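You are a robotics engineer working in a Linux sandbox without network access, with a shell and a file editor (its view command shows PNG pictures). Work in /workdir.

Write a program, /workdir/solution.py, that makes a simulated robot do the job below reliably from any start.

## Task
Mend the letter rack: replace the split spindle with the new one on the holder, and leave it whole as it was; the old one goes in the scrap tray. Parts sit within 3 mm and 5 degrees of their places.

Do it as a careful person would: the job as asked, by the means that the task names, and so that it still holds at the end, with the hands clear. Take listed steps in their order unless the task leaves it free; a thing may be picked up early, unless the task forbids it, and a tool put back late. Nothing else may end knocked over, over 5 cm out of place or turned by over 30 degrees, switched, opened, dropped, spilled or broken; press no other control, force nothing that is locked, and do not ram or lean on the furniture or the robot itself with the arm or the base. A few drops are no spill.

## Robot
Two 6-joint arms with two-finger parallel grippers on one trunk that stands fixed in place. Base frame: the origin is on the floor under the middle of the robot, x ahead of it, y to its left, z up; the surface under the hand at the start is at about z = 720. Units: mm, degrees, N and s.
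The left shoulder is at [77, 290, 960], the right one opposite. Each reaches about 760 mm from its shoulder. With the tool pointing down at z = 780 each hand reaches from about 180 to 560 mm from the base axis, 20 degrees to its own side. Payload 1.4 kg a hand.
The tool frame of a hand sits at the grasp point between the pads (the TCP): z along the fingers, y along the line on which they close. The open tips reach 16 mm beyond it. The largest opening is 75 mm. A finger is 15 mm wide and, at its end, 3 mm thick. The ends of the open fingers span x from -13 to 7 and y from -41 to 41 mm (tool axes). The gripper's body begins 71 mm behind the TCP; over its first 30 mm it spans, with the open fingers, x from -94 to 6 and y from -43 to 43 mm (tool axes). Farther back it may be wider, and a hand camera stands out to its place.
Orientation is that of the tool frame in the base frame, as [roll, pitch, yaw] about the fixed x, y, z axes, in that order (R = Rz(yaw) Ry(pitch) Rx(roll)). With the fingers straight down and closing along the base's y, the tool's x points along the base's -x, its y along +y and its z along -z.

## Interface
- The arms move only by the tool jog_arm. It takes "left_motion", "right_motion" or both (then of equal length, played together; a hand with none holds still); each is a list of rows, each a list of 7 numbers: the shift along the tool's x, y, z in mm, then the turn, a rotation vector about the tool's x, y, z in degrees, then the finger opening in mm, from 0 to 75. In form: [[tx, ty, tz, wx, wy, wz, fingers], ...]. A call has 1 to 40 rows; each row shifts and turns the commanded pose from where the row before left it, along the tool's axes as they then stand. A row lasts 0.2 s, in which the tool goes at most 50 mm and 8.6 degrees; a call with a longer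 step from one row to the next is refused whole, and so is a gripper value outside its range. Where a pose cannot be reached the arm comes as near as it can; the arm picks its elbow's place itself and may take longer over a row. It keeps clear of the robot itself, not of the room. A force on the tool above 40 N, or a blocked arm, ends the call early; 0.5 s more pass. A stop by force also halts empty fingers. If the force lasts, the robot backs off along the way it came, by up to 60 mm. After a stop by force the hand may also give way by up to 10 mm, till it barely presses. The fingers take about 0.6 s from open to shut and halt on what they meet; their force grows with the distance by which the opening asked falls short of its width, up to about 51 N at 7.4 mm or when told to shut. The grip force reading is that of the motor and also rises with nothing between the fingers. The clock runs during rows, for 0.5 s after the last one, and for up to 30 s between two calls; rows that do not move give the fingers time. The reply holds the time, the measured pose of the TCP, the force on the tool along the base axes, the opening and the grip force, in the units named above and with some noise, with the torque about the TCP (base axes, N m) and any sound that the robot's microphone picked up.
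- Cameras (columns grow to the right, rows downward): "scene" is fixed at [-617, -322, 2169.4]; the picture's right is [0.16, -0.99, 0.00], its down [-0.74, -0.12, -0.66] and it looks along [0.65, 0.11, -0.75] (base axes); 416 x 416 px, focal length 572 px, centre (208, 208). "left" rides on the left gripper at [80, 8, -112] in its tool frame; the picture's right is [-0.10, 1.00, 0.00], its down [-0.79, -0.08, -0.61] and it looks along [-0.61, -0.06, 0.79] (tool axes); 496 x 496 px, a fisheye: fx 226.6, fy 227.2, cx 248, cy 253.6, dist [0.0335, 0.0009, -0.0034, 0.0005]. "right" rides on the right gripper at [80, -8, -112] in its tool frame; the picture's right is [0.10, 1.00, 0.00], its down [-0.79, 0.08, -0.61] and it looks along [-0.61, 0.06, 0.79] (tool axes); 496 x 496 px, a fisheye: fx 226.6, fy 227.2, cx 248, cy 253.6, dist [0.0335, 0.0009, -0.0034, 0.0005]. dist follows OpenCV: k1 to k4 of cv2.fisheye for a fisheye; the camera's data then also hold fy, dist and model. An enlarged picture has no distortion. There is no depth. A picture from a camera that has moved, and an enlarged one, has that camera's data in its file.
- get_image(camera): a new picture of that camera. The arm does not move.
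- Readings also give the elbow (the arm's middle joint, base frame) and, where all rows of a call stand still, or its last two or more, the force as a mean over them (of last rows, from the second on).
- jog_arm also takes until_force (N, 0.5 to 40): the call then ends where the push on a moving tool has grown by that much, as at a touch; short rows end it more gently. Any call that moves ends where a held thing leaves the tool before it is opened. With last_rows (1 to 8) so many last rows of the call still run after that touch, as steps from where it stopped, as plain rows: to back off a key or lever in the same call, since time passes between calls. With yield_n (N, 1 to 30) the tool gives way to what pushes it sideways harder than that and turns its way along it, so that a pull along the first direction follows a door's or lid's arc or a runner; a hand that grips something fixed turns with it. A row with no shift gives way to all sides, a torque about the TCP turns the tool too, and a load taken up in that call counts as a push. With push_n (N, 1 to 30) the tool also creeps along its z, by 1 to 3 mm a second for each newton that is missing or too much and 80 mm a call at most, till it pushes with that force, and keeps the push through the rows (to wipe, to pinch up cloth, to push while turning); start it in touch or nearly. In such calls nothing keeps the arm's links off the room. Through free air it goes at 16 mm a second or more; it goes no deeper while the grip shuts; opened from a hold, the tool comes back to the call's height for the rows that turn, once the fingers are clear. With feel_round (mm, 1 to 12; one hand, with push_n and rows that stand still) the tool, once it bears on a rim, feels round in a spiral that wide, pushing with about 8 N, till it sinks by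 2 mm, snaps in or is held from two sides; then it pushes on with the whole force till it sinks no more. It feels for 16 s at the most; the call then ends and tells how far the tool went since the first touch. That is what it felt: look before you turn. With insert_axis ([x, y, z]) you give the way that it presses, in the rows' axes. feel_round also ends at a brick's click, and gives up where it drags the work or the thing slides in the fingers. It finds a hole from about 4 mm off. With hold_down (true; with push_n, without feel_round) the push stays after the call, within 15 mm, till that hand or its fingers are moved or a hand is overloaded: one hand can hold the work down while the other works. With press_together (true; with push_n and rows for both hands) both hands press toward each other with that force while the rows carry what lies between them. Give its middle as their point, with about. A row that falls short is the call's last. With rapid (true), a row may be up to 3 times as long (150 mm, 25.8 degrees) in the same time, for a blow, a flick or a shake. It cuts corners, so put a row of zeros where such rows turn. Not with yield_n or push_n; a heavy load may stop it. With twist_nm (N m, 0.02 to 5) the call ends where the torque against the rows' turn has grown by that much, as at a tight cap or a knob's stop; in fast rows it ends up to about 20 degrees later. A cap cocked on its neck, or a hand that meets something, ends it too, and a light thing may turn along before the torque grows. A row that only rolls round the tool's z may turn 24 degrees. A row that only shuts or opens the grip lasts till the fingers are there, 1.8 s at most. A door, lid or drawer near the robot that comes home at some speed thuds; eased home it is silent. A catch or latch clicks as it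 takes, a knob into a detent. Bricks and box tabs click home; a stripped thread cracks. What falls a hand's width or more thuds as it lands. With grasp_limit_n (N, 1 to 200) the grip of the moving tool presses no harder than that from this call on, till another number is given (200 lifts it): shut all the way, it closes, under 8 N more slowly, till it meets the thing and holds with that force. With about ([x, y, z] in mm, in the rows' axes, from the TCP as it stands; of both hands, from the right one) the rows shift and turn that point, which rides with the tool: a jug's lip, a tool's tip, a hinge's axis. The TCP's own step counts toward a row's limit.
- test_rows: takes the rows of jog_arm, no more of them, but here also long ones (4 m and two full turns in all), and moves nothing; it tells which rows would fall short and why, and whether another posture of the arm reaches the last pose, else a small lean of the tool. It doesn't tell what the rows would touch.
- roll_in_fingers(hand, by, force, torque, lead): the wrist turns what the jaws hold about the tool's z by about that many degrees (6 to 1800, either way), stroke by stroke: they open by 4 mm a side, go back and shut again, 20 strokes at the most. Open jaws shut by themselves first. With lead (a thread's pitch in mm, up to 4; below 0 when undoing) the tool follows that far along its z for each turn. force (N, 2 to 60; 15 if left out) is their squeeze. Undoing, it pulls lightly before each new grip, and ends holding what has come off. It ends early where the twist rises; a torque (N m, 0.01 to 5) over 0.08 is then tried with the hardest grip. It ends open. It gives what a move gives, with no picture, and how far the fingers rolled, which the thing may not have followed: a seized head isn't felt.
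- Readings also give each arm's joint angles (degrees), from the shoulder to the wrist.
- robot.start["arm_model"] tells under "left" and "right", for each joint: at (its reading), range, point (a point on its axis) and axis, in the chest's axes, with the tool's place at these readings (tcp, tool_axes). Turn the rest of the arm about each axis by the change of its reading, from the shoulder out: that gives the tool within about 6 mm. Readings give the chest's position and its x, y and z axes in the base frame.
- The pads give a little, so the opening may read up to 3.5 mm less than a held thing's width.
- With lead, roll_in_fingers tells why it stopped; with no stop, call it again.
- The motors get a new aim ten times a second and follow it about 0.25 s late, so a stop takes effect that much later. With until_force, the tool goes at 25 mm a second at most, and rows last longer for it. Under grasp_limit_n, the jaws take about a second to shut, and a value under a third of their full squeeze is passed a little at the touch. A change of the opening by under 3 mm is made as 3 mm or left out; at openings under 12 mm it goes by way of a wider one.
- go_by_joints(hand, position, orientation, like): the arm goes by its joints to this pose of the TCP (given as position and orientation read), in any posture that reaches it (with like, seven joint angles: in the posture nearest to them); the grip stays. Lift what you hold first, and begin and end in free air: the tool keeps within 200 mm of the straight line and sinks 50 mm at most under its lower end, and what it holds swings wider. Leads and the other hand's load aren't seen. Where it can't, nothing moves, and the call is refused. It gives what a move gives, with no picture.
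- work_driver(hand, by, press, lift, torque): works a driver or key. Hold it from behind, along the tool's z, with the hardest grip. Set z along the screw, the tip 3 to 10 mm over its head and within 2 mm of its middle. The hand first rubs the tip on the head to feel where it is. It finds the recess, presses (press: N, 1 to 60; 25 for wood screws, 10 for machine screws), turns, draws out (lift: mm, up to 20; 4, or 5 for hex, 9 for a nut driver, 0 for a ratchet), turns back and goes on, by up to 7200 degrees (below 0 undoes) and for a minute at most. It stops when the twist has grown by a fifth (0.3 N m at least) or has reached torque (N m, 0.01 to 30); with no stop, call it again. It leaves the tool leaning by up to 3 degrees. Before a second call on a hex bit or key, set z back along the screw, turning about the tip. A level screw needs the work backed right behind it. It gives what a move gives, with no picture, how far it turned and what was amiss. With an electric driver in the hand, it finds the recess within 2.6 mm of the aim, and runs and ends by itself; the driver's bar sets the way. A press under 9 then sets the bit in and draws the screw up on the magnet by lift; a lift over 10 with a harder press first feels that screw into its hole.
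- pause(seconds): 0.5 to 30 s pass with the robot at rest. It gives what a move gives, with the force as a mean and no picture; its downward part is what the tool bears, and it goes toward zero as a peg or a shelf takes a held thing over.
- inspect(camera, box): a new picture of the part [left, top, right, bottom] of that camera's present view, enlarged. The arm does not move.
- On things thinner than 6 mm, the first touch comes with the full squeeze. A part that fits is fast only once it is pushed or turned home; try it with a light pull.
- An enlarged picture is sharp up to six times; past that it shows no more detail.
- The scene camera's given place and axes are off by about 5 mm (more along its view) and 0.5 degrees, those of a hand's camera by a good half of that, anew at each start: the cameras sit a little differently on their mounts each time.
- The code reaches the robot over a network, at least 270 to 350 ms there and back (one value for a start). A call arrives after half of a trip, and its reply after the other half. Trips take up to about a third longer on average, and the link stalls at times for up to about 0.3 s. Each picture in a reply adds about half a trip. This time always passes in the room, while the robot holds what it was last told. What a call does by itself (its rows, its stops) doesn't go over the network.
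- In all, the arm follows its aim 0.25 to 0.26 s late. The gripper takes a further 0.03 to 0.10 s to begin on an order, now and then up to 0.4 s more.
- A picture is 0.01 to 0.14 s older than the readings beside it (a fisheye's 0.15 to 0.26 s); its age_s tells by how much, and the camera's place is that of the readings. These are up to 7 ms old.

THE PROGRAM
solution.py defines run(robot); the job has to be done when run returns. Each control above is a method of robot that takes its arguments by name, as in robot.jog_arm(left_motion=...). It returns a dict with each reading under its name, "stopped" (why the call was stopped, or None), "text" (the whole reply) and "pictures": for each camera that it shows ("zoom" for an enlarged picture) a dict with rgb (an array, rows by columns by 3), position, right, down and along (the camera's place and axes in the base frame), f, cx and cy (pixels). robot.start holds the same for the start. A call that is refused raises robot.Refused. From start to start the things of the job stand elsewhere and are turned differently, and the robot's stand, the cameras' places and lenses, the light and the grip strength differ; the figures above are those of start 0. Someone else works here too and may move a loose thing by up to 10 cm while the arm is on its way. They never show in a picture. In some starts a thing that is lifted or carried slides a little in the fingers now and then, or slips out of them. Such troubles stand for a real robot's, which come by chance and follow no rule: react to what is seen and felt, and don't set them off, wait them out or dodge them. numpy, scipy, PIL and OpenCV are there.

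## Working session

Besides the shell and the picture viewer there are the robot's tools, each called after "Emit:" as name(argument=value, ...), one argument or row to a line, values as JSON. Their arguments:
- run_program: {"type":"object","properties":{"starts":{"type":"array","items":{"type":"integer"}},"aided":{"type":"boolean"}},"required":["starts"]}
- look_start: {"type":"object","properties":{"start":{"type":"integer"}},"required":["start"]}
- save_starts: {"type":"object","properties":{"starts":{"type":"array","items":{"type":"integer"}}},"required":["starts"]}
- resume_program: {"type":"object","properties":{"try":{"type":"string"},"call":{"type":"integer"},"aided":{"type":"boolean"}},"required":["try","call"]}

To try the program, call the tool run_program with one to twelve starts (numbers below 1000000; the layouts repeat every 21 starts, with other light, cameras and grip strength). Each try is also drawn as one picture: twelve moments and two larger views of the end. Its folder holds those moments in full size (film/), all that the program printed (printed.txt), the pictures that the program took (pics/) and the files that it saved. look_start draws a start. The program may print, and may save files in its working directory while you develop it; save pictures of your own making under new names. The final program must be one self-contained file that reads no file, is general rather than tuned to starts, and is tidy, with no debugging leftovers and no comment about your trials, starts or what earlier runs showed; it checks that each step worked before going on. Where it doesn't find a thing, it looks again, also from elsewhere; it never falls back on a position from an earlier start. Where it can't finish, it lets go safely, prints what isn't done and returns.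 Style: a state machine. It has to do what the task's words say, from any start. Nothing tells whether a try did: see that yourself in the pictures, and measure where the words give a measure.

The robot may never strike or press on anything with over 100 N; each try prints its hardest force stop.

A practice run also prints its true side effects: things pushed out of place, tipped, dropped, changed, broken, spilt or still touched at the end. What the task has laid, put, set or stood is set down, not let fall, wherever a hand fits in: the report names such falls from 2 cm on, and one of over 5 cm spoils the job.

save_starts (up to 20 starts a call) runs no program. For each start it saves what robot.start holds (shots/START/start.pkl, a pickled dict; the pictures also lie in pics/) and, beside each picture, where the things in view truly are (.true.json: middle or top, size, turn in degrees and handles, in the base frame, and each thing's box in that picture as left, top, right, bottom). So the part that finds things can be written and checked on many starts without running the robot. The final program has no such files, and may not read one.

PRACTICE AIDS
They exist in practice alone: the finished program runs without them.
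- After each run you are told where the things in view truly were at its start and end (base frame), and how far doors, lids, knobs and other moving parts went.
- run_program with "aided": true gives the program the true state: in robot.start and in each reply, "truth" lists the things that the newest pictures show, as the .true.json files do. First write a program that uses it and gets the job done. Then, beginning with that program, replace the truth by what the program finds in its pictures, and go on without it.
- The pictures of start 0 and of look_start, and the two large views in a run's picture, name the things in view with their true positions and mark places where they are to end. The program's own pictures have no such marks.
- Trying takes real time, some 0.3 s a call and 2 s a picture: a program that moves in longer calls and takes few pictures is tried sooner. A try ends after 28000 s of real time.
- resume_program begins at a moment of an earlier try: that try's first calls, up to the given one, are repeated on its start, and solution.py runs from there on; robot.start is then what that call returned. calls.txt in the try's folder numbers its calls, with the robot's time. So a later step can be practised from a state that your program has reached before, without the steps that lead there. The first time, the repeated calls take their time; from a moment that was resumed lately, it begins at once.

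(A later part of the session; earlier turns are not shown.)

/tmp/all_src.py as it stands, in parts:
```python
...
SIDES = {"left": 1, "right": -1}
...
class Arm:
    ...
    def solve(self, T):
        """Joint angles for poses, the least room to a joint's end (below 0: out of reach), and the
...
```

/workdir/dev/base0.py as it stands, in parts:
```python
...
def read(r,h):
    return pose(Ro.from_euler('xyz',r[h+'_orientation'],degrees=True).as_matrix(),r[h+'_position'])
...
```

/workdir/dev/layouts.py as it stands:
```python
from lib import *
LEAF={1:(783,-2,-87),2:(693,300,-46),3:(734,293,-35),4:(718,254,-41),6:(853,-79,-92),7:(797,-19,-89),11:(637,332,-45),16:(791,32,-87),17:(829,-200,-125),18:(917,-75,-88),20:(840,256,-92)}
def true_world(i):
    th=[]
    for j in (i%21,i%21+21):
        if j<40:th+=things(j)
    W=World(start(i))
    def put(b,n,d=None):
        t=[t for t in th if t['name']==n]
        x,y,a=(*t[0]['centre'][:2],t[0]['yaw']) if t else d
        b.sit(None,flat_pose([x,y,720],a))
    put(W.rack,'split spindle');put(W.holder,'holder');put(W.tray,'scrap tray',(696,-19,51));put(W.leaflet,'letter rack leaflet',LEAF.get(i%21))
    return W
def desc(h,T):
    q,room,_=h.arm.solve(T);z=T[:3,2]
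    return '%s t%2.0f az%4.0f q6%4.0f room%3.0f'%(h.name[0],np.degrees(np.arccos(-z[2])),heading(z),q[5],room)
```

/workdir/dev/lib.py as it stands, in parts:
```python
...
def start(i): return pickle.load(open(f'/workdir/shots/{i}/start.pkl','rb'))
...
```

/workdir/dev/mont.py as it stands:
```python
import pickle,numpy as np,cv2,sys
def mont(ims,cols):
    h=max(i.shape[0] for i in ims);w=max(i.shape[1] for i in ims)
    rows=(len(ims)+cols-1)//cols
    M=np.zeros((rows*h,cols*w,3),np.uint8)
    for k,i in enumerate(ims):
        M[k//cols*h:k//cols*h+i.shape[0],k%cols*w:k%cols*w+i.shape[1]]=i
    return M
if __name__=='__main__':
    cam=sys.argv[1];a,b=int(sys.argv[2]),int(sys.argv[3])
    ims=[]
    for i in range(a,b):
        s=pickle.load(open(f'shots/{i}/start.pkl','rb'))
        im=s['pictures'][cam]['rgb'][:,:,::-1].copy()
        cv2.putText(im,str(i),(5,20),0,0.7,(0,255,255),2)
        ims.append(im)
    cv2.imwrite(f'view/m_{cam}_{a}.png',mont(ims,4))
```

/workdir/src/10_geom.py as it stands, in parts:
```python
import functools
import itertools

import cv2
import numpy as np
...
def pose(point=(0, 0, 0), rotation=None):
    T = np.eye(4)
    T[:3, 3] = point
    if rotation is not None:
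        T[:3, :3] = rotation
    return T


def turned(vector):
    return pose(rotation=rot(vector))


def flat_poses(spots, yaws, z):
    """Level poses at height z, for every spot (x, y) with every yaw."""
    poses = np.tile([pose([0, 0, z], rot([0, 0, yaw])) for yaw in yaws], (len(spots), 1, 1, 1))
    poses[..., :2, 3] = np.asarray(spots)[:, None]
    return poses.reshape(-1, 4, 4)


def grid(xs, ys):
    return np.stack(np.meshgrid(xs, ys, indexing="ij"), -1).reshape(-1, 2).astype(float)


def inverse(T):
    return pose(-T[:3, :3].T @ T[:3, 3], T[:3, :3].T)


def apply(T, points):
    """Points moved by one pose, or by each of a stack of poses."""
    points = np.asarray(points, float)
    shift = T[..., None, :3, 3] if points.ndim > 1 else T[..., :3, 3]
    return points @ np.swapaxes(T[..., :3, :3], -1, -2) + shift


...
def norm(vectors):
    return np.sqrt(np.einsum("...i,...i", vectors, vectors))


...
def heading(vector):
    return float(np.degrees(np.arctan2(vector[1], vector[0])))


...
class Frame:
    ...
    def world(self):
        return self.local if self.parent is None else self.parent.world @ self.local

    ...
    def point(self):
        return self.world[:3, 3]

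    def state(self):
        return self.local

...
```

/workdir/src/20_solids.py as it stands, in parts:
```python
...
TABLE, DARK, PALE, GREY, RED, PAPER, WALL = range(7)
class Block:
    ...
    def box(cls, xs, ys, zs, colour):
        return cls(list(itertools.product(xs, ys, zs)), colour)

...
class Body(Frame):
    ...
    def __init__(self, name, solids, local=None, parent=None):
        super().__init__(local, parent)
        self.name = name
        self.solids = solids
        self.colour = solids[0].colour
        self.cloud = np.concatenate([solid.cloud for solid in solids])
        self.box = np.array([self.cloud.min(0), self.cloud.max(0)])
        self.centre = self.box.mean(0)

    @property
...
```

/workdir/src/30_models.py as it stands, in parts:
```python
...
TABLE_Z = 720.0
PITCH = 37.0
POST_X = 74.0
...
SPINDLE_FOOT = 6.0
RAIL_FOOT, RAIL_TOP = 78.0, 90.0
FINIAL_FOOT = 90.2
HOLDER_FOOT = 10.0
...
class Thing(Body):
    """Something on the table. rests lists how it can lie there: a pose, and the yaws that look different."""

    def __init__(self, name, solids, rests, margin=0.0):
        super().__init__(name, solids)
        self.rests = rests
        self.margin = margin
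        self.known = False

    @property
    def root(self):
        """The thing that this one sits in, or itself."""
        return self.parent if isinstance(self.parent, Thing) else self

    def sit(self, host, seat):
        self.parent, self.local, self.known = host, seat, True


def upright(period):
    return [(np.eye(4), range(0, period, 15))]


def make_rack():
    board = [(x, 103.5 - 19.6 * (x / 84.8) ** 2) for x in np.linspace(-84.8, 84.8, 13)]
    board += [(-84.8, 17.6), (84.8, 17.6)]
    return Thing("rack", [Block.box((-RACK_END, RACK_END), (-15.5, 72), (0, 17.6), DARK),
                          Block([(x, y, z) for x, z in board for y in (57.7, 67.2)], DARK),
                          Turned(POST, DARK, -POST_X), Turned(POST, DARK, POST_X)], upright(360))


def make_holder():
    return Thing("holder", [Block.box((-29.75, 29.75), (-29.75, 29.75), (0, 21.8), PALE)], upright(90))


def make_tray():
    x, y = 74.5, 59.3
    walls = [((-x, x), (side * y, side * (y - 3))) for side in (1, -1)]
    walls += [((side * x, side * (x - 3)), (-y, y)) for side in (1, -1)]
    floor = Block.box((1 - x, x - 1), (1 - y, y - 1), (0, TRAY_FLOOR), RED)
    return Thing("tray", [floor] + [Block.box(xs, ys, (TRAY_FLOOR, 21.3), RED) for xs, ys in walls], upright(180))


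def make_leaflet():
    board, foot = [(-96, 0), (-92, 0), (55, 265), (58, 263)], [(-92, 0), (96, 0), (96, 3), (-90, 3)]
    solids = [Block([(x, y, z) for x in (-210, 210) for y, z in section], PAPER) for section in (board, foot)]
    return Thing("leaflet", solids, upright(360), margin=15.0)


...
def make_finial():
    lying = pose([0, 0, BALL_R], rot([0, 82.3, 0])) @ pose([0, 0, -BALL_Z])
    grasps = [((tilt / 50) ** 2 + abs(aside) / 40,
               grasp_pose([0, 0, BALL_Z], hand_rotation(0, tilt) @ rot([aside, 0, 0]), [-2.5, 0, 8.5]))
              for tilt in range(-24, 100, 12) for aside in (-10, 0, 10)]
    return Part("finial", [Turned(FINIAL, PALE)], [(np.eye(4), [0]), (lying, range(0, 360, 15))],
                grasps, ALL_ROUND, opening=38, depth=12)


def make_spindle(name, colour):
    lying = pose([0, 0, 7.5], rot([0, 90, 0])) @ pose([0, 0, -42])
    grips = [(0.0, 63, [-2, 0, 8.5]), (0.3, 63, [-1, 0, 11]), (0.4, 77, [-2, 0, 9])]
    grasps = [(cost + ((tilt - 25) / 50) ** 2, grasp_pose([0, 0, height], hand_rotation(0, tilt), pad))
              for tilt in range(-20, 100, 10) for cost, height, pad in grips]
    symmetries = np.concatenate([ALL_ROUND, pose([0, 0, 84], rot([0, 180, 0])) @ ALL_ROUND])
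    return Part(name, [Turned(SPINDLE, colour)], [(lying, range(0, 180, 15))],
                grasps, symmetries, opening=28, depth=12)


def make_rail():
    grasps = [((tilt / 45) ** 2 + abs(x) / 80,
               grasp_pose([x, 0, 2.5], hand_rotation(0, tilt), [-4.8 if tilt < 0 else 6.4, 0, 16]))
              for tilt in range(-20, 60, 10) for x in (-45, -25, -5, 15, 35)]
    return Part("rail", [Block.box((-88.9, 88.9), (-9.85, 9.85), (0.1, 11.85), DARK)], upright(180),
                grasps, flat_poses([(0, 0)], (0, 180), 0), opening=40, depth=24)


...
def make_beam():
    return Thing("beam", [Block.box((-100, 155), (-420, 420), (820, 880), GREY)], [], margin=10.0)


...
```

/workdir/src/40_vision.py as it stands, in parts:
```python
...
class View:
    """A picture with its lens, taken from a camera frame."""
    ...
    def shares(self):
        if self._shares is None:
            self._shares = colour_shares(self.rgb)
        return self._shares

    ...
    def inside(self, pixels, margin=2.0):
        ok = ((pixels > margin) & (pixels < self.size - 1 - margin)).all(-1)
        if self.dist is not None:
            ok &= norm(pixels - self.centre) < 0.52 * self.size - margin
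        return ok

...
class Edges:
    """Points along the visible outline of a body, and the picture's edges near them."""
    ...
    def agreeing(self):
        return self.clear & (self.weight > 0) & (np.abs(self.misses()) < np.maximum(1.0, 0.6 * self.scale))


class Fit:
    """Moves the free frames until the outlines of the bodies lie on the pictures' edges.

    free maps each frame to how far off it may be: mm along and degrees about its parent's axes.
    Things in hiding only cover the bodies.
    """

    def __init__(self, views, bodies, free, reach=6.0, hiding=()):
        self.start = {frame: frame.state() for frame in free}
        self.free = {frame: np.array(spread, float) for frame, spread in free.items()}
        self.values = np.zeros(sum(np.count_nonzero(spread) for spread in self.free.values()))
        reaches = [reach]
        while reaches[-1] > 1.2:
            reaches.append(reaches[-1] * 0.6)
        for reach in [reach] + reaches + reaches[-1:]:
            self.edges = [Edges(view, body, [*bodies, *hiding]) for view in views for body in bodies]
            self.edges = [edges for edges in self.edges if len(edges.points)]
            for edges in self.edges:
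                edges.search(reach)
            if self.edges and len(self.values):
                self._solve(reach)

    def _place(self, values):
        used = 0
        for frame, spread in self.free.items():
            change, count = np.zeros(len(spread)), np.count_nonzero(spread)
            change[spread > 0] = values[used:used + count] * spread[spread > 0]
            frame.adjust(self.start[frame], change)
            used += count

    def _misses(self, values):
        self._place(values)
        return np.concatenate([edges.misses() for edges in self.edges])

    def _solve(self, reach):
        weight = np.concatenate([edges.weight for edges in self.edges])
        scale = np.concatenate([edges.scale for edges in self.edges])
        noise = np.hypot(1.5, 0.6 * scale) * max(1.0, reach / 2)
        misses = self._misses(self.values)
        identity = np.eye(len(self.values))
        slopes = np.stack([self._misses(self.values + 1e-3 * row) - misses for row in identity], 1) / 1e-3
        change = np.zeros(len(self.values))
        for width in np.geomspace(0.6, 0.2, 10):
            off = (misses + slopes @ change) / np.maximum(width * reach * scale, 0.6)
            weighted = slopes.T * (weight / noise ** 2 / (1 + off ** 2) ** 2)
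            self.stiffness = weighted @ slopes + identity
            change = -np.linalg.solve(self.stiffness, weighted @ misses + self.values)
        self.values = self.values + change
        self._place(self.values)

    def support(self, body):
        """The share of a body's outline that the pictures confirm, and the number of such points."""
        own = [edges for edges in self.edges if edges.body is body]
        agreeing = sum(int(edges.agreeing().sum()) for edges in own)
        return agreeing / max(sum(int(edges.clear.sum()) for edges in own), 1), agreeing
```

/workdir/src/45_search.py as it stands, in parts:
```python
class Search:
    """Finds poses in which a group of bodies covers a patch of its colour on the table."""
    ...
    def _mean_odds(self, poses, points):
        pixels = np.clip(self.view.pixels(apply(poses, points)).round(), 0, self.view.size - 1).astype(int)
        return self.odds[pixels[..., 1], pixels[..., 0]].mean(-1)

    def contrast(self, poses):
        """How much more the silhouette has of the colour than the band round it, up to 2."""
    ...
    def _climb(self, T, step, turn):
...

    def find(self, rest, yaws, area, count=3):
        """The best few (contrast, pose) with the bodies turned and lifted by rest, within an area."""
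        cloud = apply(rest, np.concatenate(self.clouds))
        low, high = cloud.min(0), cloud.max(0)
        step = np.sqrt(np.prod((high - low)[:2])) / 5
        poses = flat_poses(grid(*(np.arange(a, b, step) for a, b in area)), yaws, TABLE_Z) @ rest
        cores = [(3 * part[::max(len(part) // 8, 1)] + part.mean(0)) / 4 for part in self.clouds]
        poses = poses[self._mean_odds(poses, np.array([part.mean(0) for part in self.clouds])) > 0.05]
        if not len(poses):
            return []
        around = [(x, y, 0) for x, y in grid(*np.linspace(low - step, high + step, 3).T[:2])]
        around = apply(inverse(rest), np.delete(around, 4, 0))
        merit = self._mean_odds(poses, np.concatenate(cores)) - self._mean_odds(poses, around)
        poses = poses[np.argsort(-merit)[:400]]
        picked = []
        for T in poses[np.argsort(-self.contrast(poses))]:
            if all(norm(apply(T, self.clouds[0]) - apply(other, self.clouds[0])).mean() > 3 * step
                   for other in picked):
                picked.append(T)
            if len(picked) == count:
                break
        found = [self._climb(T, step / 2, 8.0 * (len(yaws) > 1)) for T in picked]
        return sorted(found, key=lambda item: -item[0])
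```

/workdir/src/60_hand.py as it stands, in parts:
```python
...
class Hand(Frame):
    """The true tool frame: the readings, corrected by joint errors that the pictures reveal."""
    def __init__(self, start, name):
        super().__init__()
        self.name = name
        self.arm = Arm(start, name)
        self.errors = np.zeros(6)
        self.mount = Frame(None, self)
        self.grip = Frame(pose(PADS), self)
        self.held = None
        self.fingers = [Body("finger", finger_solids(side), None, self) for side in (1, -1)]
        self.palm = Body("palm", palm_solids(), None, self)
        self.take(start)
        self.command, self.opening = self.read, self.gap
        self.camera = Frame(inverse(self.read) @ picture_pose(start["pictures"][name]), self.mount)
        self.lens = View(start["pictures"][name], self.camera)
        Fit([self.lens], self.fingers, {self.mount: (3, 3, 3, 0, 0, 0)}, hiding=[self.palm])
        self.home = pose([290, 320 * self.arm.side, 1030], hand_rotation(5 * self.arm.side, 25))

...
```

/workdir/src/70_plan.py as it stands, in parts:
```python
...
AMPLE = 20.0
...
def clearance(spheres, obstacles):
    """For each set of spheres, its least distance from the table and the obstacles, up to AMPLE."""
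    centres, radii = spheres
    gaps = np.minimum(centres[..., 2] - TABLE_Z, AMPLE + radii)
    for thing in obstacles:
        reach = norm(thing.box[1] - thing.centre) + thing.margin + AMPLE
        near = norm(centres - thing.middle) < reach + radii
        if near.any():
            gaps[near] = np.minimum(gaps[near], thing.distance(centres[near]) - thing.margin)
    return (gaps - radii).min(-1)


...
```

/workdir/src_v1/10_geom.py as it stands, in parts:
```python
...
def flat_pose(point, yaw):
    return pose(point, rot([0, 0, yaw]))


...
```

```bash
cd /workdir; head -12 runs/013_start13/calls.txt | cut -c1-260; ls runs/013_start13/pics | head -5; python3 - <<'E'
import pickle
L=pickle.load(open('runs/013_start13/log.pkl','rb'))
print(L[3]['last'].keys()); print(L[3]['last']['text'])
print({k:(v if k!='rgb' else v.shape) for k,v in L[2]['pic'].items()})
print({k:(v if k!='rgb' else v.shape) for k,v in L[1]['pic'].items()})
s=pickle.load(open('shots/0/start.pkl','rb'));print(s.keys())
E
cat runs/013_start13/printed.txt | sed 's/  */ /g; s/\[ /[/g; s/ \]/]/g' | cut -c1-150 | grep -E "lift|insert|rail on|fin on|press" | head -90
```

```text
1 1.6 s jog_arm
2 3.6 s jog_arm
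3 4.0 s get_image
4 6.0 s jog_arm
5 6.3 s get_image
6 6.9 s inspect
7 9.0 s jog_arm
8 10.1 s jog_arm
9 11.2 s jog_arm
10 12.5 s jog_arm
11 12.8 s get_image
12 15.2 s jog_arm
000_left.json
000_left.png
000_right.json
000_right.png
000_scene.json
dict_keys(['stopped', 'text', 'clock', 'left_position', 'left_orientation', 'left_wrist_force', 'left_moment', 'left_finger_gap', 'left_finger_force', 'left_joint angles', 'left_elbow', 'right_position', 'right_orientation', 'right_wrist_force', 'right_moment', 'right_finger_gap', 'right_finger_force', 'right_joint angles', 'right_elbow', "right joints allow a turn about the tool's z of", 'chest position', 'chest axes', 'truth'])
clock: 12.5
left_position: [429.2, -7.1, 833.1]
left_orientation: [-147.8, 2.5, 178.9]
left_wrist_force: [-1.2, -0.3, -0.1]
left_moment: [0.04, 0.0, 0.02]
left_finger_gap: 0.0
left_finger_force: 38.9
left_joint angles: [28.2, 45.6, 0.0, 81.2, 35.1, 62.8, 30.8]
left_elbow: [243.9, 200.9, 1145.1]
right_position: [426.9, -92.4, 883.5]
right_orientation: [172.1, 0.8, -170.0]
right_wrist_force: [-3.8, -1.7, 0.1]
right_moment: [-0.01, 0.01, 0.06]
right_finger_gap: 39.9
right_finger_force: 0.1
right_joint angles: [25.0, 43.2, 0.0, 67.4, 66.7, 82.6, 15.2]
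right_elbow: [242.0, -215.1, 1153.1]
right joints allow a turn about the tool's z of: [100.0, -140.0]
chest position: [-0.1, 0.1, 960.1]
chest axes: [[1.0, 0.0, 0.0], [0.0, 1.0, 0.0], [0.0, 0.0, 1.0]]
{'position': array([349.4,  58.6, 926.1]), 'right': array([ 0.1401,  0.8388, -0.5261]), 'down': array([0.7653, 0.2454, 0.5951]), 'along': array([ 0.6282, -0.4861, -0.6075]), 'f': 874.6, 'cx': 230.4, 'cy': 364.6, 'age_s': 0.215, 'rgb': (496, 496, 3)}
{'position': array([349.4,  58.6, 926.1]), 'right': array([ 0.1401,  0.8388, -0.5261]), 'down': array([0.7653, 0.2454, 0.5951]), 'along': array([ 0.6282, -0.4861, -0.6075]), 'f': 226.6, 'cx': 248.0, 'cy': 253.6, 'fy': 227.2, 'dist': array([ 0.0335,  0.0009, -0.0034,  0.0005]), 'model': 'fisheye', 'age_s': 0.206, 'rgb': (496, 496, 3)}
dict_keys(['stopped', 'text', 'clock', 'left_position', 'left_orientation', 'left_wrist_force', 'left_moment', 'left_finger_gap', 'left_finger_force', 'left_joint angles', 'left_elbow', 'right_position', 'right_orientation', 'right_wrist_force', 'right_moment', 'right_finger_gap', 'right_finger_force', 'right_joint angles', 'right_elbow', 'chest position', 'chest axes', 'pictures', 'arm_model'])
press l t25 at [13. 1.7 102.6] lag [30.9 -43.2 68.3] 14.7 F [0.8 -0.5 17.4] gap 0.0 39.4 
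press r t88 at [-12. 0.8 100.8] lag [20.6 43.7 69.5] 13.9 F [-0.6 -0.4 16.8] gap 0.0 38.9 
lift r t137 at [0.6 -0.8 96.1] lag [-1.4 -0.7 -2.9] 0.3 F [-4.5 -2.6 -0.6] gap 19.4 51.1 
lift r t138 at [0.6 -1. 99.1] lag [-1.6 -0.7 -4.9] 0.3 F [0.7 0.9 -0.6] gap 19.4 51.0 
lift r t139 at [0.5 -1.3 102.4] lag [-1.9 -0.7 -6.6] 0.4 F [-0.2 -1.4 -0.4] gap 19.4 51.1 
lift r t140 at [0.9 -1.3 106.6] lag [-1.8 -1.1 -7.4] 0.5 F [-0.1 -0.4 -1.4] gap 19.4 50.4 
lift r t141 at [0.8 -1.2 113.6] lag [-1.7 -0.9 -5.4] 0.5 F [0.6 0.4 -1.1] gap 19.4 51.2 
lift r t142 at [0.5 -0.6 119.4] lag [-1.2 -0.6 -4.6] 0.4 F [-1. -0.4 -0.7] gap 19.4 50.9 
lift r t143 at [1. -0.9 123.9] lag [-1.4 -1.1 -5.1] 0.5 F [-2.2 -0.3 -1.4] gap 19.4 51.0 
lift r t144 at [0.1 -0.3 130.3] lag [-0.9 -0.1 -3.7] 0.3 F [0.4 -0.7 -0.6] gap 19.4 50.7 
lift l t184 at [0.1 -8.1 73.4] lag [0. 0.1 -1.] 0.4 F [0.9 1.5 -2.1] gap 12.9 50.6 
lift l t185 at [-0.5 -8.3 74.3] lag [-0.3 0.7 -4.1] 0.3 F [-0.6 -1. -2.1] gap 12.9 50.8 
lift l t186 at [-0.9 -8.6 77.9] lag [-0.6 1.1 -4.5] 0.4 F [1.6 0.1 -0.7] gap 12.9 50.0 
lift l t187 at [-1.1 -8.7 81.6] lag [-0.7 1.3 -4.8] 0.5 F [0.8 0.2 -0.2] gap 12.9 50.2 
lift l t188 at [-1.3 -9.1 84.9] lag [-1.2 1.4 -5.5] 0.7 F [0. 0.5 -0.5] gap 12.9 51.2 
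lift l t189 at [-1.7 -9.2 88.3] lag [-1.3 1.8 -6.1] 0.7 F [0.4 -0.1 -0.8] gap 12.9 50.8 
lift l t190 at [-1.2 -9.4 92.5] lag [-1.4 1.3 -5.9] 0.7 F [0.3 -0.4 -1.] gap 12.9 51.8 
lift l t191 at [-1.6 -9.5 95.5] lag [-1.6 1.7 -6.9] 0.8 F [0.4 0.5 -0.8] gap 12.9 49.8 
lift r t230 at [172.5 178.1 79.2] lag [-0. -1.9 -1.3] 0.3 F [0. 0.4 -1.] gap 12.2 50.9 
lift r t232 at [172.6 177.6 79.1] lag [-0.5 -2. -5.4] 0.5 F [1.1 -0.5 -0.3] gap 12.2 50.5 
lift r t233 at [172.7 176.6 80.5] lag [-1.4 -2.2 -8.] 0.9 F [-3.5 -0.8 -0.1] gap 12.2 51.5 
lift r t234 at [173. 175.8 84.6] lag [-2.2 -2.6 -7.9] 0.9 F [0.1 -0.9 -1.5] gap 12.2 51.5 
lift r t235 at [172.7 176.7 90.] lag [-1.3 -2.2 -6.6] 0.8 F [0.7 0.5 -0.7] gap 12.2 51.1 
lift r t236 at [172.4 176.1 93.] lag [-1.9 -2. -7.6] 0.9 F [2.9 1.4 -1.4] gap 12.2 50.8 
lift r t237 at [172.8 176.4 97.] lag [-1.6 -2.4 -7.6] 0.9 F [0.1 -0.3 -2.2] gap 12.2 51.3 
lift r t238 at [173. 176.5 101.1] lag [-1.5 -2.6 -7.5] 0.9 F [-0.3 -0.4 -0.7] gap 12.2 50.8 
 insert off [0.7 -0.3 21.7] lag [0.6 0.3 1.9] F [0.2 -0.2 0.5] gap 12.2
 insert off [1. 0.2 19.2] lag [1.3 0.5 1.9] F [0.6 -0.1 0.5] gap 12.2
 insert off [-0.3 -0.4 16.6] lag [0.9 0.2 1.8] F [0.3 -0.6 0.2] gap 12.2
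 insert off [-0. -0.3 14.7] lag [0.8 -0. 2.4] F [0.2 -0.4 0.4] gap 12.2
 insert off [-0.1 -0.1 12.1] lag [0.8 -0. 2.3] F [0.8 0. 1.2] gap 12.2
 insert off [0.3 -0.1 9.1] lag [1. -0.2 1.8] F [-0.4 -0.8 0.7] gap 12.2
 insert off [0.4 -0.2 6.] lag [1.5 -0.3 1.2] F [0.4 0.9 1.7] gap 12.2
 insert off [-0. -0.2 3.3] lag [1.1 -0.2 1.1] F [-0.4 0. -0.7] gap 12.2
 insert off [-0. -0.1 1.] lag [1.1 -0.1 1.3] F [0. -0.1 0.1] gap 12.2
 insert off [0.6 0.1 0.] lag [1.6 0. 2.8] F [-0.4 -0.2 1.7] gap 12.2
 insert off [1. -0. -0.2] lag [1.9 -0.1 5.1] F [-0.8 -1.1 3.9] gap 12.2
 insert off [0.9 0.1 -0.4] lag [1.8 0. 7.4] F [-1.4 -1. 4.7] gap 12.2
 insert off [2.4 0.3 -0.7] lag [2.8 0.2 9.6] F [-2.9 -1.8 6.4] gap 12.2
 rail on off [1.3 -0.6 32.4] lag [2.3 -2.3 1.] F [4.8 2.5 -0.1] gap 19.4
 rail on off [0.6 -0.5 27.9] lag [2.6 -2.6 -1.1] F [3.9 2.6 1.2] gap 19.4
 rail on off [-0.1 -0.3 25.2] lag [2.3 -2.6 -1.3] F [0.3 0.4 0.1] gap 19.4
 rail on off [-0.1 0.8 24.] lag [2.2 -1.8 0.1] F [3. 2. 0.4] gap 19.4
 rail on off [-0.2 -1.8 20.] lag [2.2 -3.8 -1.5] F [-5.1 -4.7 -0.5] gap 19.4
 rail on off [-0.2 0.5 19.3] lag [2.1 -1.5 0.3] F [1. 1.6 0.2] gap 19.4
 rail on off [-1. 0.1 14.8] lag [1.4 -1.9 -1.7] F [0.3 1.2 0.1] gap 19.4
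 rail on off [-0.5 0.7 14.6] lag [1.8 -1.3 0.6] F [0.1 -0.2 0.2] gap 19.4
 rail on off [-0.9 0.2 11.4] lag [1.5 -1.8 -0.1] F [-1.5 -0.7 -0.4] gap 19.4
 rail on off [-0.3 0.3 10.9] lag [2. -1.7 1.9] F [1.3 1. 0.4] gap 19.4
 rail on off [-0.6 1. 7.6] lag [1.7 -1. 1.1] F [3.2 3.6 -0.1] gap 19.4
 rail on off [-0.2 0.4 5.7] lag [2.1 -1.6 1.7] F [-0.5 -0.4 1.4] gap 19.4
 rail on off [-0.8 0.5 1.9] lag [1.5 -1.5 0.4] F [-0.6 -0.7 -0.3] gap 19.4
 rail on off [-0.4 0.3 0.9] lag [1.9 -1.7 1.9] F [0. -0.5 1.7] gap 19.4
 rail on off [-0.2 0.5 0.1] lag [2.1 -1.5 3.7] F [0.7 1.1 1.9] gap 19.4
 rail on off [-0.6 0.9 -0.8] lag [1.7 -1.1 5.3] F [2.4 0.7 6.5] gap 19.4
 rail on off [-0.3 0.8 -0.6] lag [2. -1.2 8.] F [2.6 2.8 5.8] gap 19.4
 rail on off [-0.1 0.5 -1.1] lag [2.2 -1.5 10.] F [1.5 2.4 7.7] gap 19.4
 fin on off [-0.3 -0.2 13.7] lag [1.5 -0.7 -6.] F [1.1 1. -0.1] gap 19.8
 fin on off [0.5 0.2 12.7] lag [2. -0.4 -4.5] F [-0.2 -0.1 0.4] gap 19.8
 fin on off [-0.5 0. 10.] lag [1.3 -0.4 -4.7] F [0.3 0.7 -0.1] gap 19.8
 fin on off [0.2 -0.8 8.1] lag [2. -1.3 -4.1] F [3.3 1.8 0.9] gap 19.8
 fin on off [-0.4 0.4 6.2] lag [1.4 -0.1 -3.5] F [3.4 1.8 0.6] gap 19.8
 fin on off [-0.2 0.2 2.4] lag [1.6 -0.3 -4.8] F [3.5 2.1 -0.6] gap 19.8
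 fin on off [-0.2 0.7 0.7] lag [1.6 0.2 -4.] F [-1.3 -0.8 1.1] gap 19.8
 fin on off [-0.1 0.7 0.7] lag [1.7 0.2 -1.5] F [-0.2 0.3 2.9] gap 19.8
 fin on off [-0.2 1. 0.3] lag [1.5 0.5 0.6] F [1. 0.1 5.6] gap 19.8
 fin on off [-0.1 0.9 0.3] lag [1.6 0.4 3.1] F [2.4 1. 6.7] gap 19.8
 fin on off [-0.1 1. 0.2] lag [1.6 0.5 5.5] F [2.8 1.2 6.4] gap 19.8
 fin on off [0.2 0.9 0.1] lag [1.9 0.4 7.9] F [2.5 2.1 9.2] gap 19.8
 fin on off [-0.3 0.7 -0.9] lag [1.4 0.2 9.4] F [3. 0.8 6.8] gap 19.8
press6 r t353 at [74.3 -5.3 109.6] lag [2.8 2.9 16.5] 1.9 F [-1.1 -1. 6.9] gap 19.8 51.0 
press8 r t355 at [74.9 -4.9 109.6] lag [4.4 3.5 22.2] 2.5 F [0.6 -0.6 10.6] gap 19.8 50.5 
press10 r t356 at [74.4 -5.2 109.1] lag [5.3 5.2 27.5] 2.9 F [0. 0.1 12.] gap 19.8 51.2 
press12 r t357 at [74.3 -5.1 108.7] lag [6.5 6.6 32.7] 3.2 F [-0.4 -1. 13.7] gap 19.8 51.2 
press14 r t358 at [74.2 -5.3 108.3] lag [7.7 8.1 37.9] 3.8 F [-1.6 -1.1 15.8] gap 19.8 51.2 
press16 r t360 at [74.6 -5.2 108.] lag [9.2 9.1 43.2] 4.4 F [0.2 1. 19.6] gap 19.8 50.9 
press18 r t361 at [75. -5. 107.6] lag [10.9 10. 48.5] 5.0 F [0.7 2.5 21.5] gap 19.8 50.9 
press20 r t362 at [74.4 -5.1 107.3] lag [12.3 11.9 53.7] 5.3 F [0.3 -0.4 21.4] gap 19.8 51.1 
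press22 r t363 at [74.6 -5.2 107.] lag [13.8 13.4 58.9] 5.9 F [-0.3 0.3 23.8] gap 19.8 50.5 
press24 r t365 at [74.5 -5.7 106.5] lag [14.9 15. 63.9] 6.2 F [-0.2 -0.3 26.9] gap 19.8 50.7 
press26 r t366 at [75.7 -5.1 106.2] lag [16.9 15.3 69.1] 6.6 F [-1.2 0.3 27.5] gap 19.8 51.1 
press28 r t367 at [75.8 -6.5 104.9] lag [17.6 16.1 73.2] 6.9 F [-0.7 0.1 29.] gap 19.8 50.7 
 fin on off [-0.6 0.6 22.7] lag [0.2 1.3 2.7] F [0.2 0.3 0.6] gap 0.0
 fin on off [-0.5 -0.2 20.5] lag [-0.1 1. 3.] F [-2.7 1.7 0.2] gap 0.0
 fin on off [0.6 -0.4 18.8] lag [0.6 0.6 3.8] F [-0.5 0.4 1.5] gap 0.0
 fin on off [0.1 -0.9 15.5] lag [0.6 -0.1 3.] F [-0.3 -0.1 0.5] gap 0.0
 fin on off [-0.6 -0.2 13.1] lag [-0.1 -0. 3.1] F [0.8 0. -0.1] gap 0.0
 fin on off [0.6 0.2 11.1] lag [0.6 0.2 3.6] F [4.2 -1.8 0.4] gap 0.0
 fin on off [-1. -0.3 7.] lag [-0.5 -0.1 2.] F [0. -1.6 0.8] gap 0.0
 fin on off [-0.1 -0.3 6.2] lag [0.3 -0.1 3.7] F [0.1 -0.7 0.9] gap 0.0
```

```bash
cd /workdir; python3 - <<'E'
p='src/40_vision.py';s=open(p).read()
a=s.index('class Fit:');b=s.index('    def _place(self, values):')
s=s[:a]+'''class Fit:
    """Moves frames until the outlines of bodies lie on the pictures' edges.

    free maps each frame to how far off it may be: mm along and degrees about its parent's axes.
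    """

    def __init__(self, free):
        self.start = {frame: frame.state() for frame in free}
        self.free = {frame: np.array(spread, float) for frame, spread in free.items()}
        self.values = np.zeros(sum(np.count_nonzero(spread) for spread in self.free.values()))
        self.edges = []

    def follow(self, views, bodies, hiding, reach):
        """Follows the edges up to reach mm away. Things in hiding only cover the bodies."""
        reaches = [reach]
        while reaches[-1] > 1.2:
            reaches.append(reaches[-1] * 0.6)
        for reach in [reach] + reaches + reaches[-1:]:
            self.edges = [Edges(view, body, [*bodies, *hiding]) for view in views for body in bodies]
            self.edges = [edges for edges in self.edges if len(edges.points)]
            for edges in self.edges:
                edges.search(reach)
            if self.edges:
                self._solve(reach)
        return self

    def match(self, edges):
        """Brings the outlines to edges that earlier fits have found, however far off they are."""
        self.edges = edges
        for reach in (200, 100, 50, 20, 10, 5):
            self._solve(reach)

    def undo(self):
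        self._place(0 * self.values)

'''+s[b:]
s=s.replace('''            self.stiffness = weighted @ slopes + identity
            change = -np.linalg.solve(self.stiffness, weighted @ misses + self.values)
''','''            change = -np.linalg.solve(weighted @ slopes + identity, weighted @ misses + self.values)
''')
a=s.index('    def support(self, body):')
s=s[:a]+'''    def support(self, *bodies):
        """How many points of the bodies' outlines the pictures confirm, and how many they should show."""
        own = [edges for edges in self.edges if edges.body in bodies]
        return sum(edges.agreeing().sum() for edges in own), sum(edges.clear.sum() for edges in own)

    def share(self, *bodies):
        """The confirmed share of the bodies' outlines; small where little of them shows."""
        confirmed, shown = self.support(*bodies)
        return confirmed / (shown + 4)


'''
open(p,'w').write(s)

p='src/60_hand.py';s=open(p).read()
s=s.replace('''        Fit([self.lens], self.fingers, {self.mount: (3, 3, 3, 0, 0, 0)}, hiding=[self.palm])
''','''        Fit({self.mount: (3, 3, 3, 0, 0, 0)}).follow([self.lens], self.fingers, [self.palm], 6)
''')
open(p,'w').write(s)

p='src/45_search.py';s=open(p).read()
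a=s.index('    def find(self')
s=s[:a]+'''    def find(self, rest, period, area):
        """The best few poses within an area, for bodies that lie as in rest and look alike after a period."""
        cloud = apply(rest, np.concatenate(self.clouds))
        low, high = cloud.min(0), cloud.max(0)
        step = np.sqrt(np.prod((high - low)[:2])) / 5
        spots = grid(*(np.arange(a, b, step) for a, b in area))
        centres = np.array([part.mean(0) for part in self.clouds])
        poses = (flat_poses(spots, [yaw], TABLE_Z) @ rest for yaw in range(0, max(period, 1), 15))
        poses = np.concatenate([some[self._mean_odds(some, centres) > 0.05] for some in poses])
        if not len(poses):
            return []
        cores = [(3 * part[::max(len(part) // 8, 1)] + part.mean(0)) / 4 for part in self.clouds]
        around = [(x, y, 0) for x, y in grid(*np.linspace(low - step, high + step, 3).T[:2])]
        around = apply(inverse(rest), np.delete(around, 4, 0))
        merit = self._mean_odds(poses, np.concatenate(cores)) - self._mean_odds(poses, around)
        poses = poses[np.argsort(-merit)[:400]]
        picked = []
        for T in poses[np.argsort(-self.contrast(poses))]:
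            if all(norm(apply(T, self.clouds[0]) - apply(other, self.clouds[0])).mean() > 3 * step
                   for other in picked):
                picked.append(T)
            if len(picked) == 3:
                break
        if period:
            middle = apply(picked[0] @ inverse(rest), (low + high) / 2)
            picked.append(pose(middle) @ turned([0, 0, period / 2]) @ pose(-middle) @ picked[0])
        found = [self._climb(T, step / 2, 8.0 * (period > 0)) for T in picked]
        return [T for contrast, T in found if contrast > max(0.3, max(best for best, _ in found) - 0.5)]


'''
open(p,'w').write(s)

p='src/30_models.py';s=open(p).read()
s=s.replace('''rests lists how it can lie there: a pose, and the yaws that look different."""''','''rests lists how it can lie: a pose, and the yaw after which it looks alike."""''')
s=s.replace('''    return [(np.eye(4), range(0, period, 15))]''','''    return [(np.eye(4), period)]''')
s=s.replace('''[(np.eye(4), [0]), (lying, range(0, 360, 15))]''','''upright(0) + [(lying, 360)]''')
s=s.replace('''[(lying, range(0, 180, 15))]''','''[(lying, 180)]''')
open(p,'w').write(s)
E
cat > src/65_world.py <<'E'
# ----------------------------------------------------------------------------
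# What the robot knows of the table and the things on it
# ----------------------------------------------------------------------------

TABLE_AREA = ((120, 1000), (-650, 650))
JOINT_ERRORS = (1.2, 0.8, 0.8, 2.0, 2.5, 2.5)
SEEN, CERTAIN = 0.45, 0.7


class Table:
    """The places at which pictures have shown the bare table top."""

    CELL = 10

    def __init__(self):
        xs, ys = (np.arange(a, b, self.CELL) for a, b in TABLE_AREA)
        self.cells = flat_poses(grid(xs, ys), [0], TABLE_Z)[:, :3, 3]
        self.bare = np.zeros((len(xs), len(ys)), np.uint8)

    def add(self, view):
        pixels = view.pixels(self.cells)
        seen = view.inside(pixels) & (norm(self.cells - view.camera.point) < 700)
        columns, rows = pixels[seen].round().astype(int).T
        self.bare.reshape(-1)[seen] |= view.shares[rows, columns, TABLE] > 0.7

    def room(self, points):
        """How far the bare top reaches round each point."""
        bare = cv2.medianBlur(self.bare, 3)
        room = cv2.distanceTransform(np.pad(bare[1:-1, 1:-1], 1), cv2.DIST_L2, 5) * self.CELL
        index = ((points[..., :2] - self.cells[0, :2]) / self.CELL).round().astype(int)
        index = np.clip(index, 0, np.array(room.shape) - 1)
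        return room[index[..., 0], index[..., 1]]


def around(point, reach=150):
    return [(value - reach, value + reach) for value in point[:2]]


class World:
    def __init__(self, robot):
        self.robot = robot
        self.hands = [Hand(robot.start, name) for name in SIDES]
        self.table, self.beam = Table(), make_beam()
        self.rack, self.holder, self.tray, self.leaflet = make_rack(), make_holder(), make_tray(), make_leaflet()
        self.rail, self.finials = make_rail(), [make_finial(), make_finial()]
        self.split, self.new = make_spindle("split spindle", GREY), make_spindle("new spindle", PALE)
        self.sound = [make_spindle("spindle", PALE), make_spindle("spindle", PALE)]
        self.new.sit(self.holder, pose([0, 0, HOLDER_FOOT]))
        self.seats = {self.rail: pose([0, 0, RAIL_FOOT])}
        for finial, x in zip(self.finials, (-POST_X, POST_X)):
            self.seats[finial] = pose([x, 0, FINIAL_FOOT])
        for spindle, x in zip([self.split, *self.sound], (0, -PITCH, PITCH)):
            self.seats[spindle] = pose([x, 0, SPINDLE_FOOT])
        for part, seat in self.seats.items():
            part.sit(self.rack, seat)
        self.things = [self.rack, self.holder, self.tray, self.leaflet, self.new, *self.seats]
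        self.sounds = []

    def other(self, hand):
        return self.hands[1 - self.hands.index(hand)]

    def group(self, thing):
        """A thing and what sits in it."""
        return [thing] + [other for other in self.things if other.parent is thing]

    def known(self, without=()):
        return [thing for thing in self.things if thing.root.known and thing not in without]

    def obstacles(self, without=None):
        return [self.beam] + self.known([without])

    def covers(self, bodies):
        """What may hide the bodies from a camera."""
        return [body for hand in self.hands for body in hand.bodies] + self.known(bodies)

    def take(self, reply):
        """Takes over the readings and sounds of a reply."""
        for hand in self.hands:
            if hand.name + "_position" in reply:
                hand.take(reply)
        self.sounds += re.findall(r"heard: (.*)", reply["text"])
        return reply

    def picture(self, hand):
        return View(self.take(self.robot.get_image(camera=hand.name))["pictures"][hand.name], hand.camera)

    def close_up(self, hand, points):
        """An enlarged picture of some points and 25 mm round them."""
        pixels = hand.lens.pixels(points)
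        low, high = pixels.min(0), pixels.max(0)
        margin = 25 * hand.lens.focal[0] / norm(points - hand.camera.point).min()
        half = int(np.clip((high - low).max() / 2 + margin, 42, 130))
        middle = np.clip((low + high) / 2, half, hand.lens.size - half).astype(int)
        reply = self.robot.inspect(camera=hand.name, box=np.r_[middle - half, middle + half].tolist())
        return View(self.take(reply)["pictures"]["zoom"], hand.camera)

    def locate(self, view, thing, area, spread=(10, 10, 0, 0, 0, 8)):
        """Searches a picture for a thing on the table. If it is there, moves it there and returns the fit."""
        group, before = self.group(thing), thing.local
        hiding = self.covers(group)
        search = Search(view, group, hiding)
        best, place = None, before
        for T in [T for rest, period in thing.rests for T in search.find(rest, period, area)]:
            thing.local = T
            fit = Fit({thing: spread}).follow([view], group, hiding, np.clip(thing.size / 15, 4, 12))
            share = fit.share(*group)
            if share > SEEN and (best is None or share > best[0]):
                best, place = (share, fit), thing.local
        thing.local = place
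        return best and best[1]

    def _align(self, hand, views, reach):
        free = {thing: (2, 2, 0, 0, 0, 2) for thing in self.known([self.leaflet]) if thing.parent is None}
        free[hand] = [0.7] * 6
        if hand.held:
            free[hand.grip] = (2, 1, 2, 2, 5, 2)
        bodies = self.known([self.leaflet])
        fit = Fit(free).follow(views[:1], bodies, self.covers(bodies), reach)
        return fit.follow(views, bodies, self.covers(bodies), 2.5) if views[1:] else fit

    def look(self, hand, points=None, reach=8):
        """Corrects the hand and the things in its view, and searches for those that have moved."""
        views = [self.picture(hand)] + ([] if points is None else [self.close_up(hand, points)])
        fit = self._align(hand, views, reach)
        loose = [thing for thing in self.known([self.leaflet]) if thing.parent is None]
        doubtful = [thing for thing in loose
                    if fit.support(*self.group(thing))[1] > 15 and fit.share(*self.group(thing)) < SEEN]
        if doubtful:
            fit.undo()
            for thing in doubtful:
                self.locate(views[0], thing, around(thing.point))
            fit = self._align(hand, views, reach)
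        self.table.add(views[0])
        self.view = views[0]
        return fit


E
python3 - <<'E'
p='/workdir/src/10_geom.py';s=open(p).read()
s=s.replace("import itertools\n","import itertools\nimport re\n");open(p,'w').write(s)
p='/workdir/src/20_solids.py';s=open(p).read()
s=s.replace("        self.centre = self.box.mean(0)\n","        self.centre, self.size = self.box.mean(0), norm(self.box[1] - self.box[0])\n");open(p,'w').write(s)
p='/workdir/src/70_plan.py';s=open(p).read()
s=s.replace("reach = norm(thing.box[1] - thing.centre) + thing.margin + AMPLE","reach = thing.size / 2 + thing.margin + AMPLE");open(p,'w').write(s)
p='/workdir/dev/layouts.py';s=open(p).read()
s=s.replace("W=World(start(i))","W=World(types.SimpleNamespace(start=start(i)))").replace("from lib import *","from lib import *\nimport types");open(p,'w').write(s)
E
cat > dev/t_survey.py <<'E'
from layouts import *
import time
ims=[]
for i in range(int(sys.argv[1]),int(sys.argv[2])):
    TW=true_world(i);s=start(i);W=World(types.SimpleNamespace(start=s));t0=time.time()
    V=[h.lens for h in W.hands];E=[];out='%2d'%i
    for v in V:
        f=W.locate(v,W.rack,TABLE_AREA,(15,15,15,4,4,8))
        out+=' r%.2f'%(f.share(*W.group(W.rack)) if f else 0)
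        if f:E+=f.edges;place=W.rack.local
    if not E:print(out);continue
    W.rack.sit(None,flat_pose([*place[:2,3],720],heading(place[:3,0])))
    Fit({W.rack:(50,50,0,0,0,20),**{h:JOINT_ERRORS for h in W.hands}}).match(E)
    def err(t,u,per):return ' %s(%3.0f %3.0f %3.0f)'%(t.name[0],*(t.point-u.point)[:2],(heading(t.world[:3,0])-heading(u.world[:3,0])+per/2)%per-per/2)
    out+=err(W.rack,TW.rack,360)
    for t,u,per in((W.holder,TW.holder,90),(W.tray,TW.tray,180),(W.leaflet,TW.leaflet,360)):
        for v in V:
            f=W.locate(v,t,TABLE_AREA)
            out+=err(t,u,per)+'%.2f'%f.share(*W.group(t)) if f else ' %s(    --     )    '%t.name[0]
            if f:t.known=True
    print(out,'%.0fs'%(time.time()-t0),flush=True)
    for v in V:W.table.add(v)
    r=W.table.room(W.table.cells).reshape(W.table.bare.shape)
    im=np.uint8(np.stack([W.table.bare*120,np.clip(r*2.5,0,255),0*r],-1))[::-1,::-1]
    im=cv2.resize(im,None,fx=2,fy=2,interpolation=0);cv2.putText(im,str(i),(3,15),0,.5,(0,255,255));ims.append(im)
cv2.imwrite('/workdir/view/table%s.png'%sys.argv[1],mont(ims,4))
E
cd dev; export OMP_NUM_THREADS=1 OPENBLAS_NUM_THREADS=1; (python3 t_survey.py 0 11 > /tmp/a.txt 2>&1 &  python3 t_survey.py 11 21 >/tmp/b.txt 2>&1; wait); cat /tmp/a.txt /tmp/b.txt
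```

```text
 0 r0.92 r0.86 r(  1  -1   1) h(  9  -3   0)0.86 h(  7   1   0)0.69 t(  0   6   2)0.76 t(    --     )     l( 20  -4   4)0.51 l(  8   2   0)0.92 4s
 1 r0.00 r0.88 r(  5  -8  -3) h(  2  -2   1)0.76 h( 41 864 -11)0.51 t( -1   2   1)0.70 t( 14  -8  -1)0.68 l(    --     )     l(-621 -447  -3)0.45 4s
 2 r0.80 r0.88 r( -2   4   3) h(-16  -1  -4)0.63 h(  1  14   1)0.77 t(  2  13  87)0.61 t( -6  11   2)0.74 l(    --     )     l(    --     )     4s
 3 r0.77 r0.77 r(  2   2   0) h(-439 670 -20)0.57 h(  8   2  -1)0.76 t(  1   2   0)0.84 t(  2   1   1)0.80 l(-383 -535 -10)0.59 l( 20  35   5)0.56 4s
 4 r0.65 r0.85 r(  5  -7  -1) h(    --     )     h(-376 -199 -28)0.52 t(  5  -3  -0)0.87 t( 14  -5  -2)0.67 l(    --     )     l( 34  -1   1)0.72 4s
 5 r0.94 r0.94 r( -0  -0   0) h(  6  -3   3)0.91 h(  2  -1  -0)0.80 t(  4   5   1)0.86 t(    --     )     l(    --     )     l(-445 398 179)0.62 4s
 6 r0.83 r0.54 r( 82 -78  95) h( 22  15   1)0.67 h(-262 -141 -16)0.46 t( -3  13   3)0.79 t( 12 -12 -89)0.87 l(    --     )     l(    --     )     4s
 7 r0.00 r0.88 r( -4   6   2) h(-40   6  -2)0.56 h(  4   7   3)0.85 t( -7 -15  -5)0.58 t(-16   6   3)0.71 l(    --     )     l(    --     )     4s
 8 r0.83 r0.73 r(  0   2  -1) h(    --     )     h( -5  -3  -1)0.77 t(  3   5  -1)0.68 t(  5   6  -1)0.82 l(-303 -621   3)0.54 l( 18 170 -92)0.47 4s
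 9 r0.75 r0.88 r( -5   7   2) h(    --     )     h( -2  14   1)0.84 t( -8   5   1)0.67 t(-13   7   2)0.81 l(-378 -502 165)0.52 l( -2  38   2)0.84 4s
10 r0.74 r0.77 r( -6   2  -0) h(    --     )     h(-14  -6  -2)0.69 t( -3   3  -1)0.48 t( -4  13  -3)0.86 l(    --     )     l(  6  10 -177)0.45 4s
11 r0.49 r0.85 r(-25   4   2) h(    --     )     h(226 212 -18)0.61 t(  7 -12   1)0.57 t(-41  -5   2)0.66 l(-22 169  99)0.55 l(    --     )     4s
12 r0.82 r0.76 r(  5  -2   4) h(    --     )     h(  1 -19  -5)0.62 t( -9  -6   4)0.80 t( 26   4  -5)0.89 l(-19  18   5)0.68 l( 39  -9  -5)0.83 4s
13 r0.83 r0.84 r(  2  -2  -1) h(    --     )     h(  4  -7  -2)0.56 t(  4  -1  -1)0.56 t(  5  -4  -0)0.50 l(    --     )     l( 12  10  -1)0.54 4s
14 r0.94 r0.75 r( -5  -1   4) h( 12  -5   4)0.76 h(  9  -2   2)0.57 t(-27   5   3)0.79 t(-12  12   6)0.70 l(    --     )     l(-548 347 180)0.70 4s
15 r0.67 r0.89 r(  9 -11  -4) h( 28 -22   1)0.69 h( -5  -8  -4)0.92 t( 15   2   2)0.87 t( 20 -19  -3)0.72 l(    --     )     l( -5 -23  -3)0.96 4s
16 r0.53 r0.88 r( -1   7   1) h(-219 739  43)0.57 h(    --     )     t(    --     )     t( -2  21   3)0.87 l(    --     )     l(    --     )     5s
17 r0.83 r0.80 r(  3  13   2) h( 16  22   2)0.80 h(    --     )     t(    --     )     t(  8  11  -0)0.82 l(    --     )     l(    --     )     4s
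18 r0.00 r0.00
19 r0.82 r0.83 r( -4  11   2) h( -3  22   2)0.74 h(  7  17   2)0.77 t( -9   6   1)0.82 t(-11   8   3)0.87 l(-425 -407 -169)0.47 l(    --     )     5s
20 r0.82 r0.81 r(  5   5   1) h( 13   8   3)0.84 h(  4   4   0)0.86 t( -2   5   2)0.70 t(  9  22  -1)0.74 l(    --     )     l(    --     )     4s
```

```bash
cd /workdir; python3 - <<'E'
import pickle,cv2,sys
sys.path.insert(0,'dev')
from mont import mont
ims=[]
for i in (1,6,16,18,11,4):
    s=pickle.load(open(f'shots/{i}/start.pkl','rb'))
    for c in ('left','right'):
        im=cv2.resize(s['pictures'][c]['rgb'][:,:,::-1],(372,372),interpolation=cv2.INTER_AREA).copy();cv2.putText(im,f'{i}{c[0]}',(5,20),0,.7,(0,255,255),2);ims.append(im)
cv2.imwrite('view/a.png',mont(ims,4))
a=cv2.imread('view/table0.png');b=cv2.imread('view/table11.png');cv2.imwrite('view/b.png',mont([a,b],1))
E
```

```text
(no output)
```

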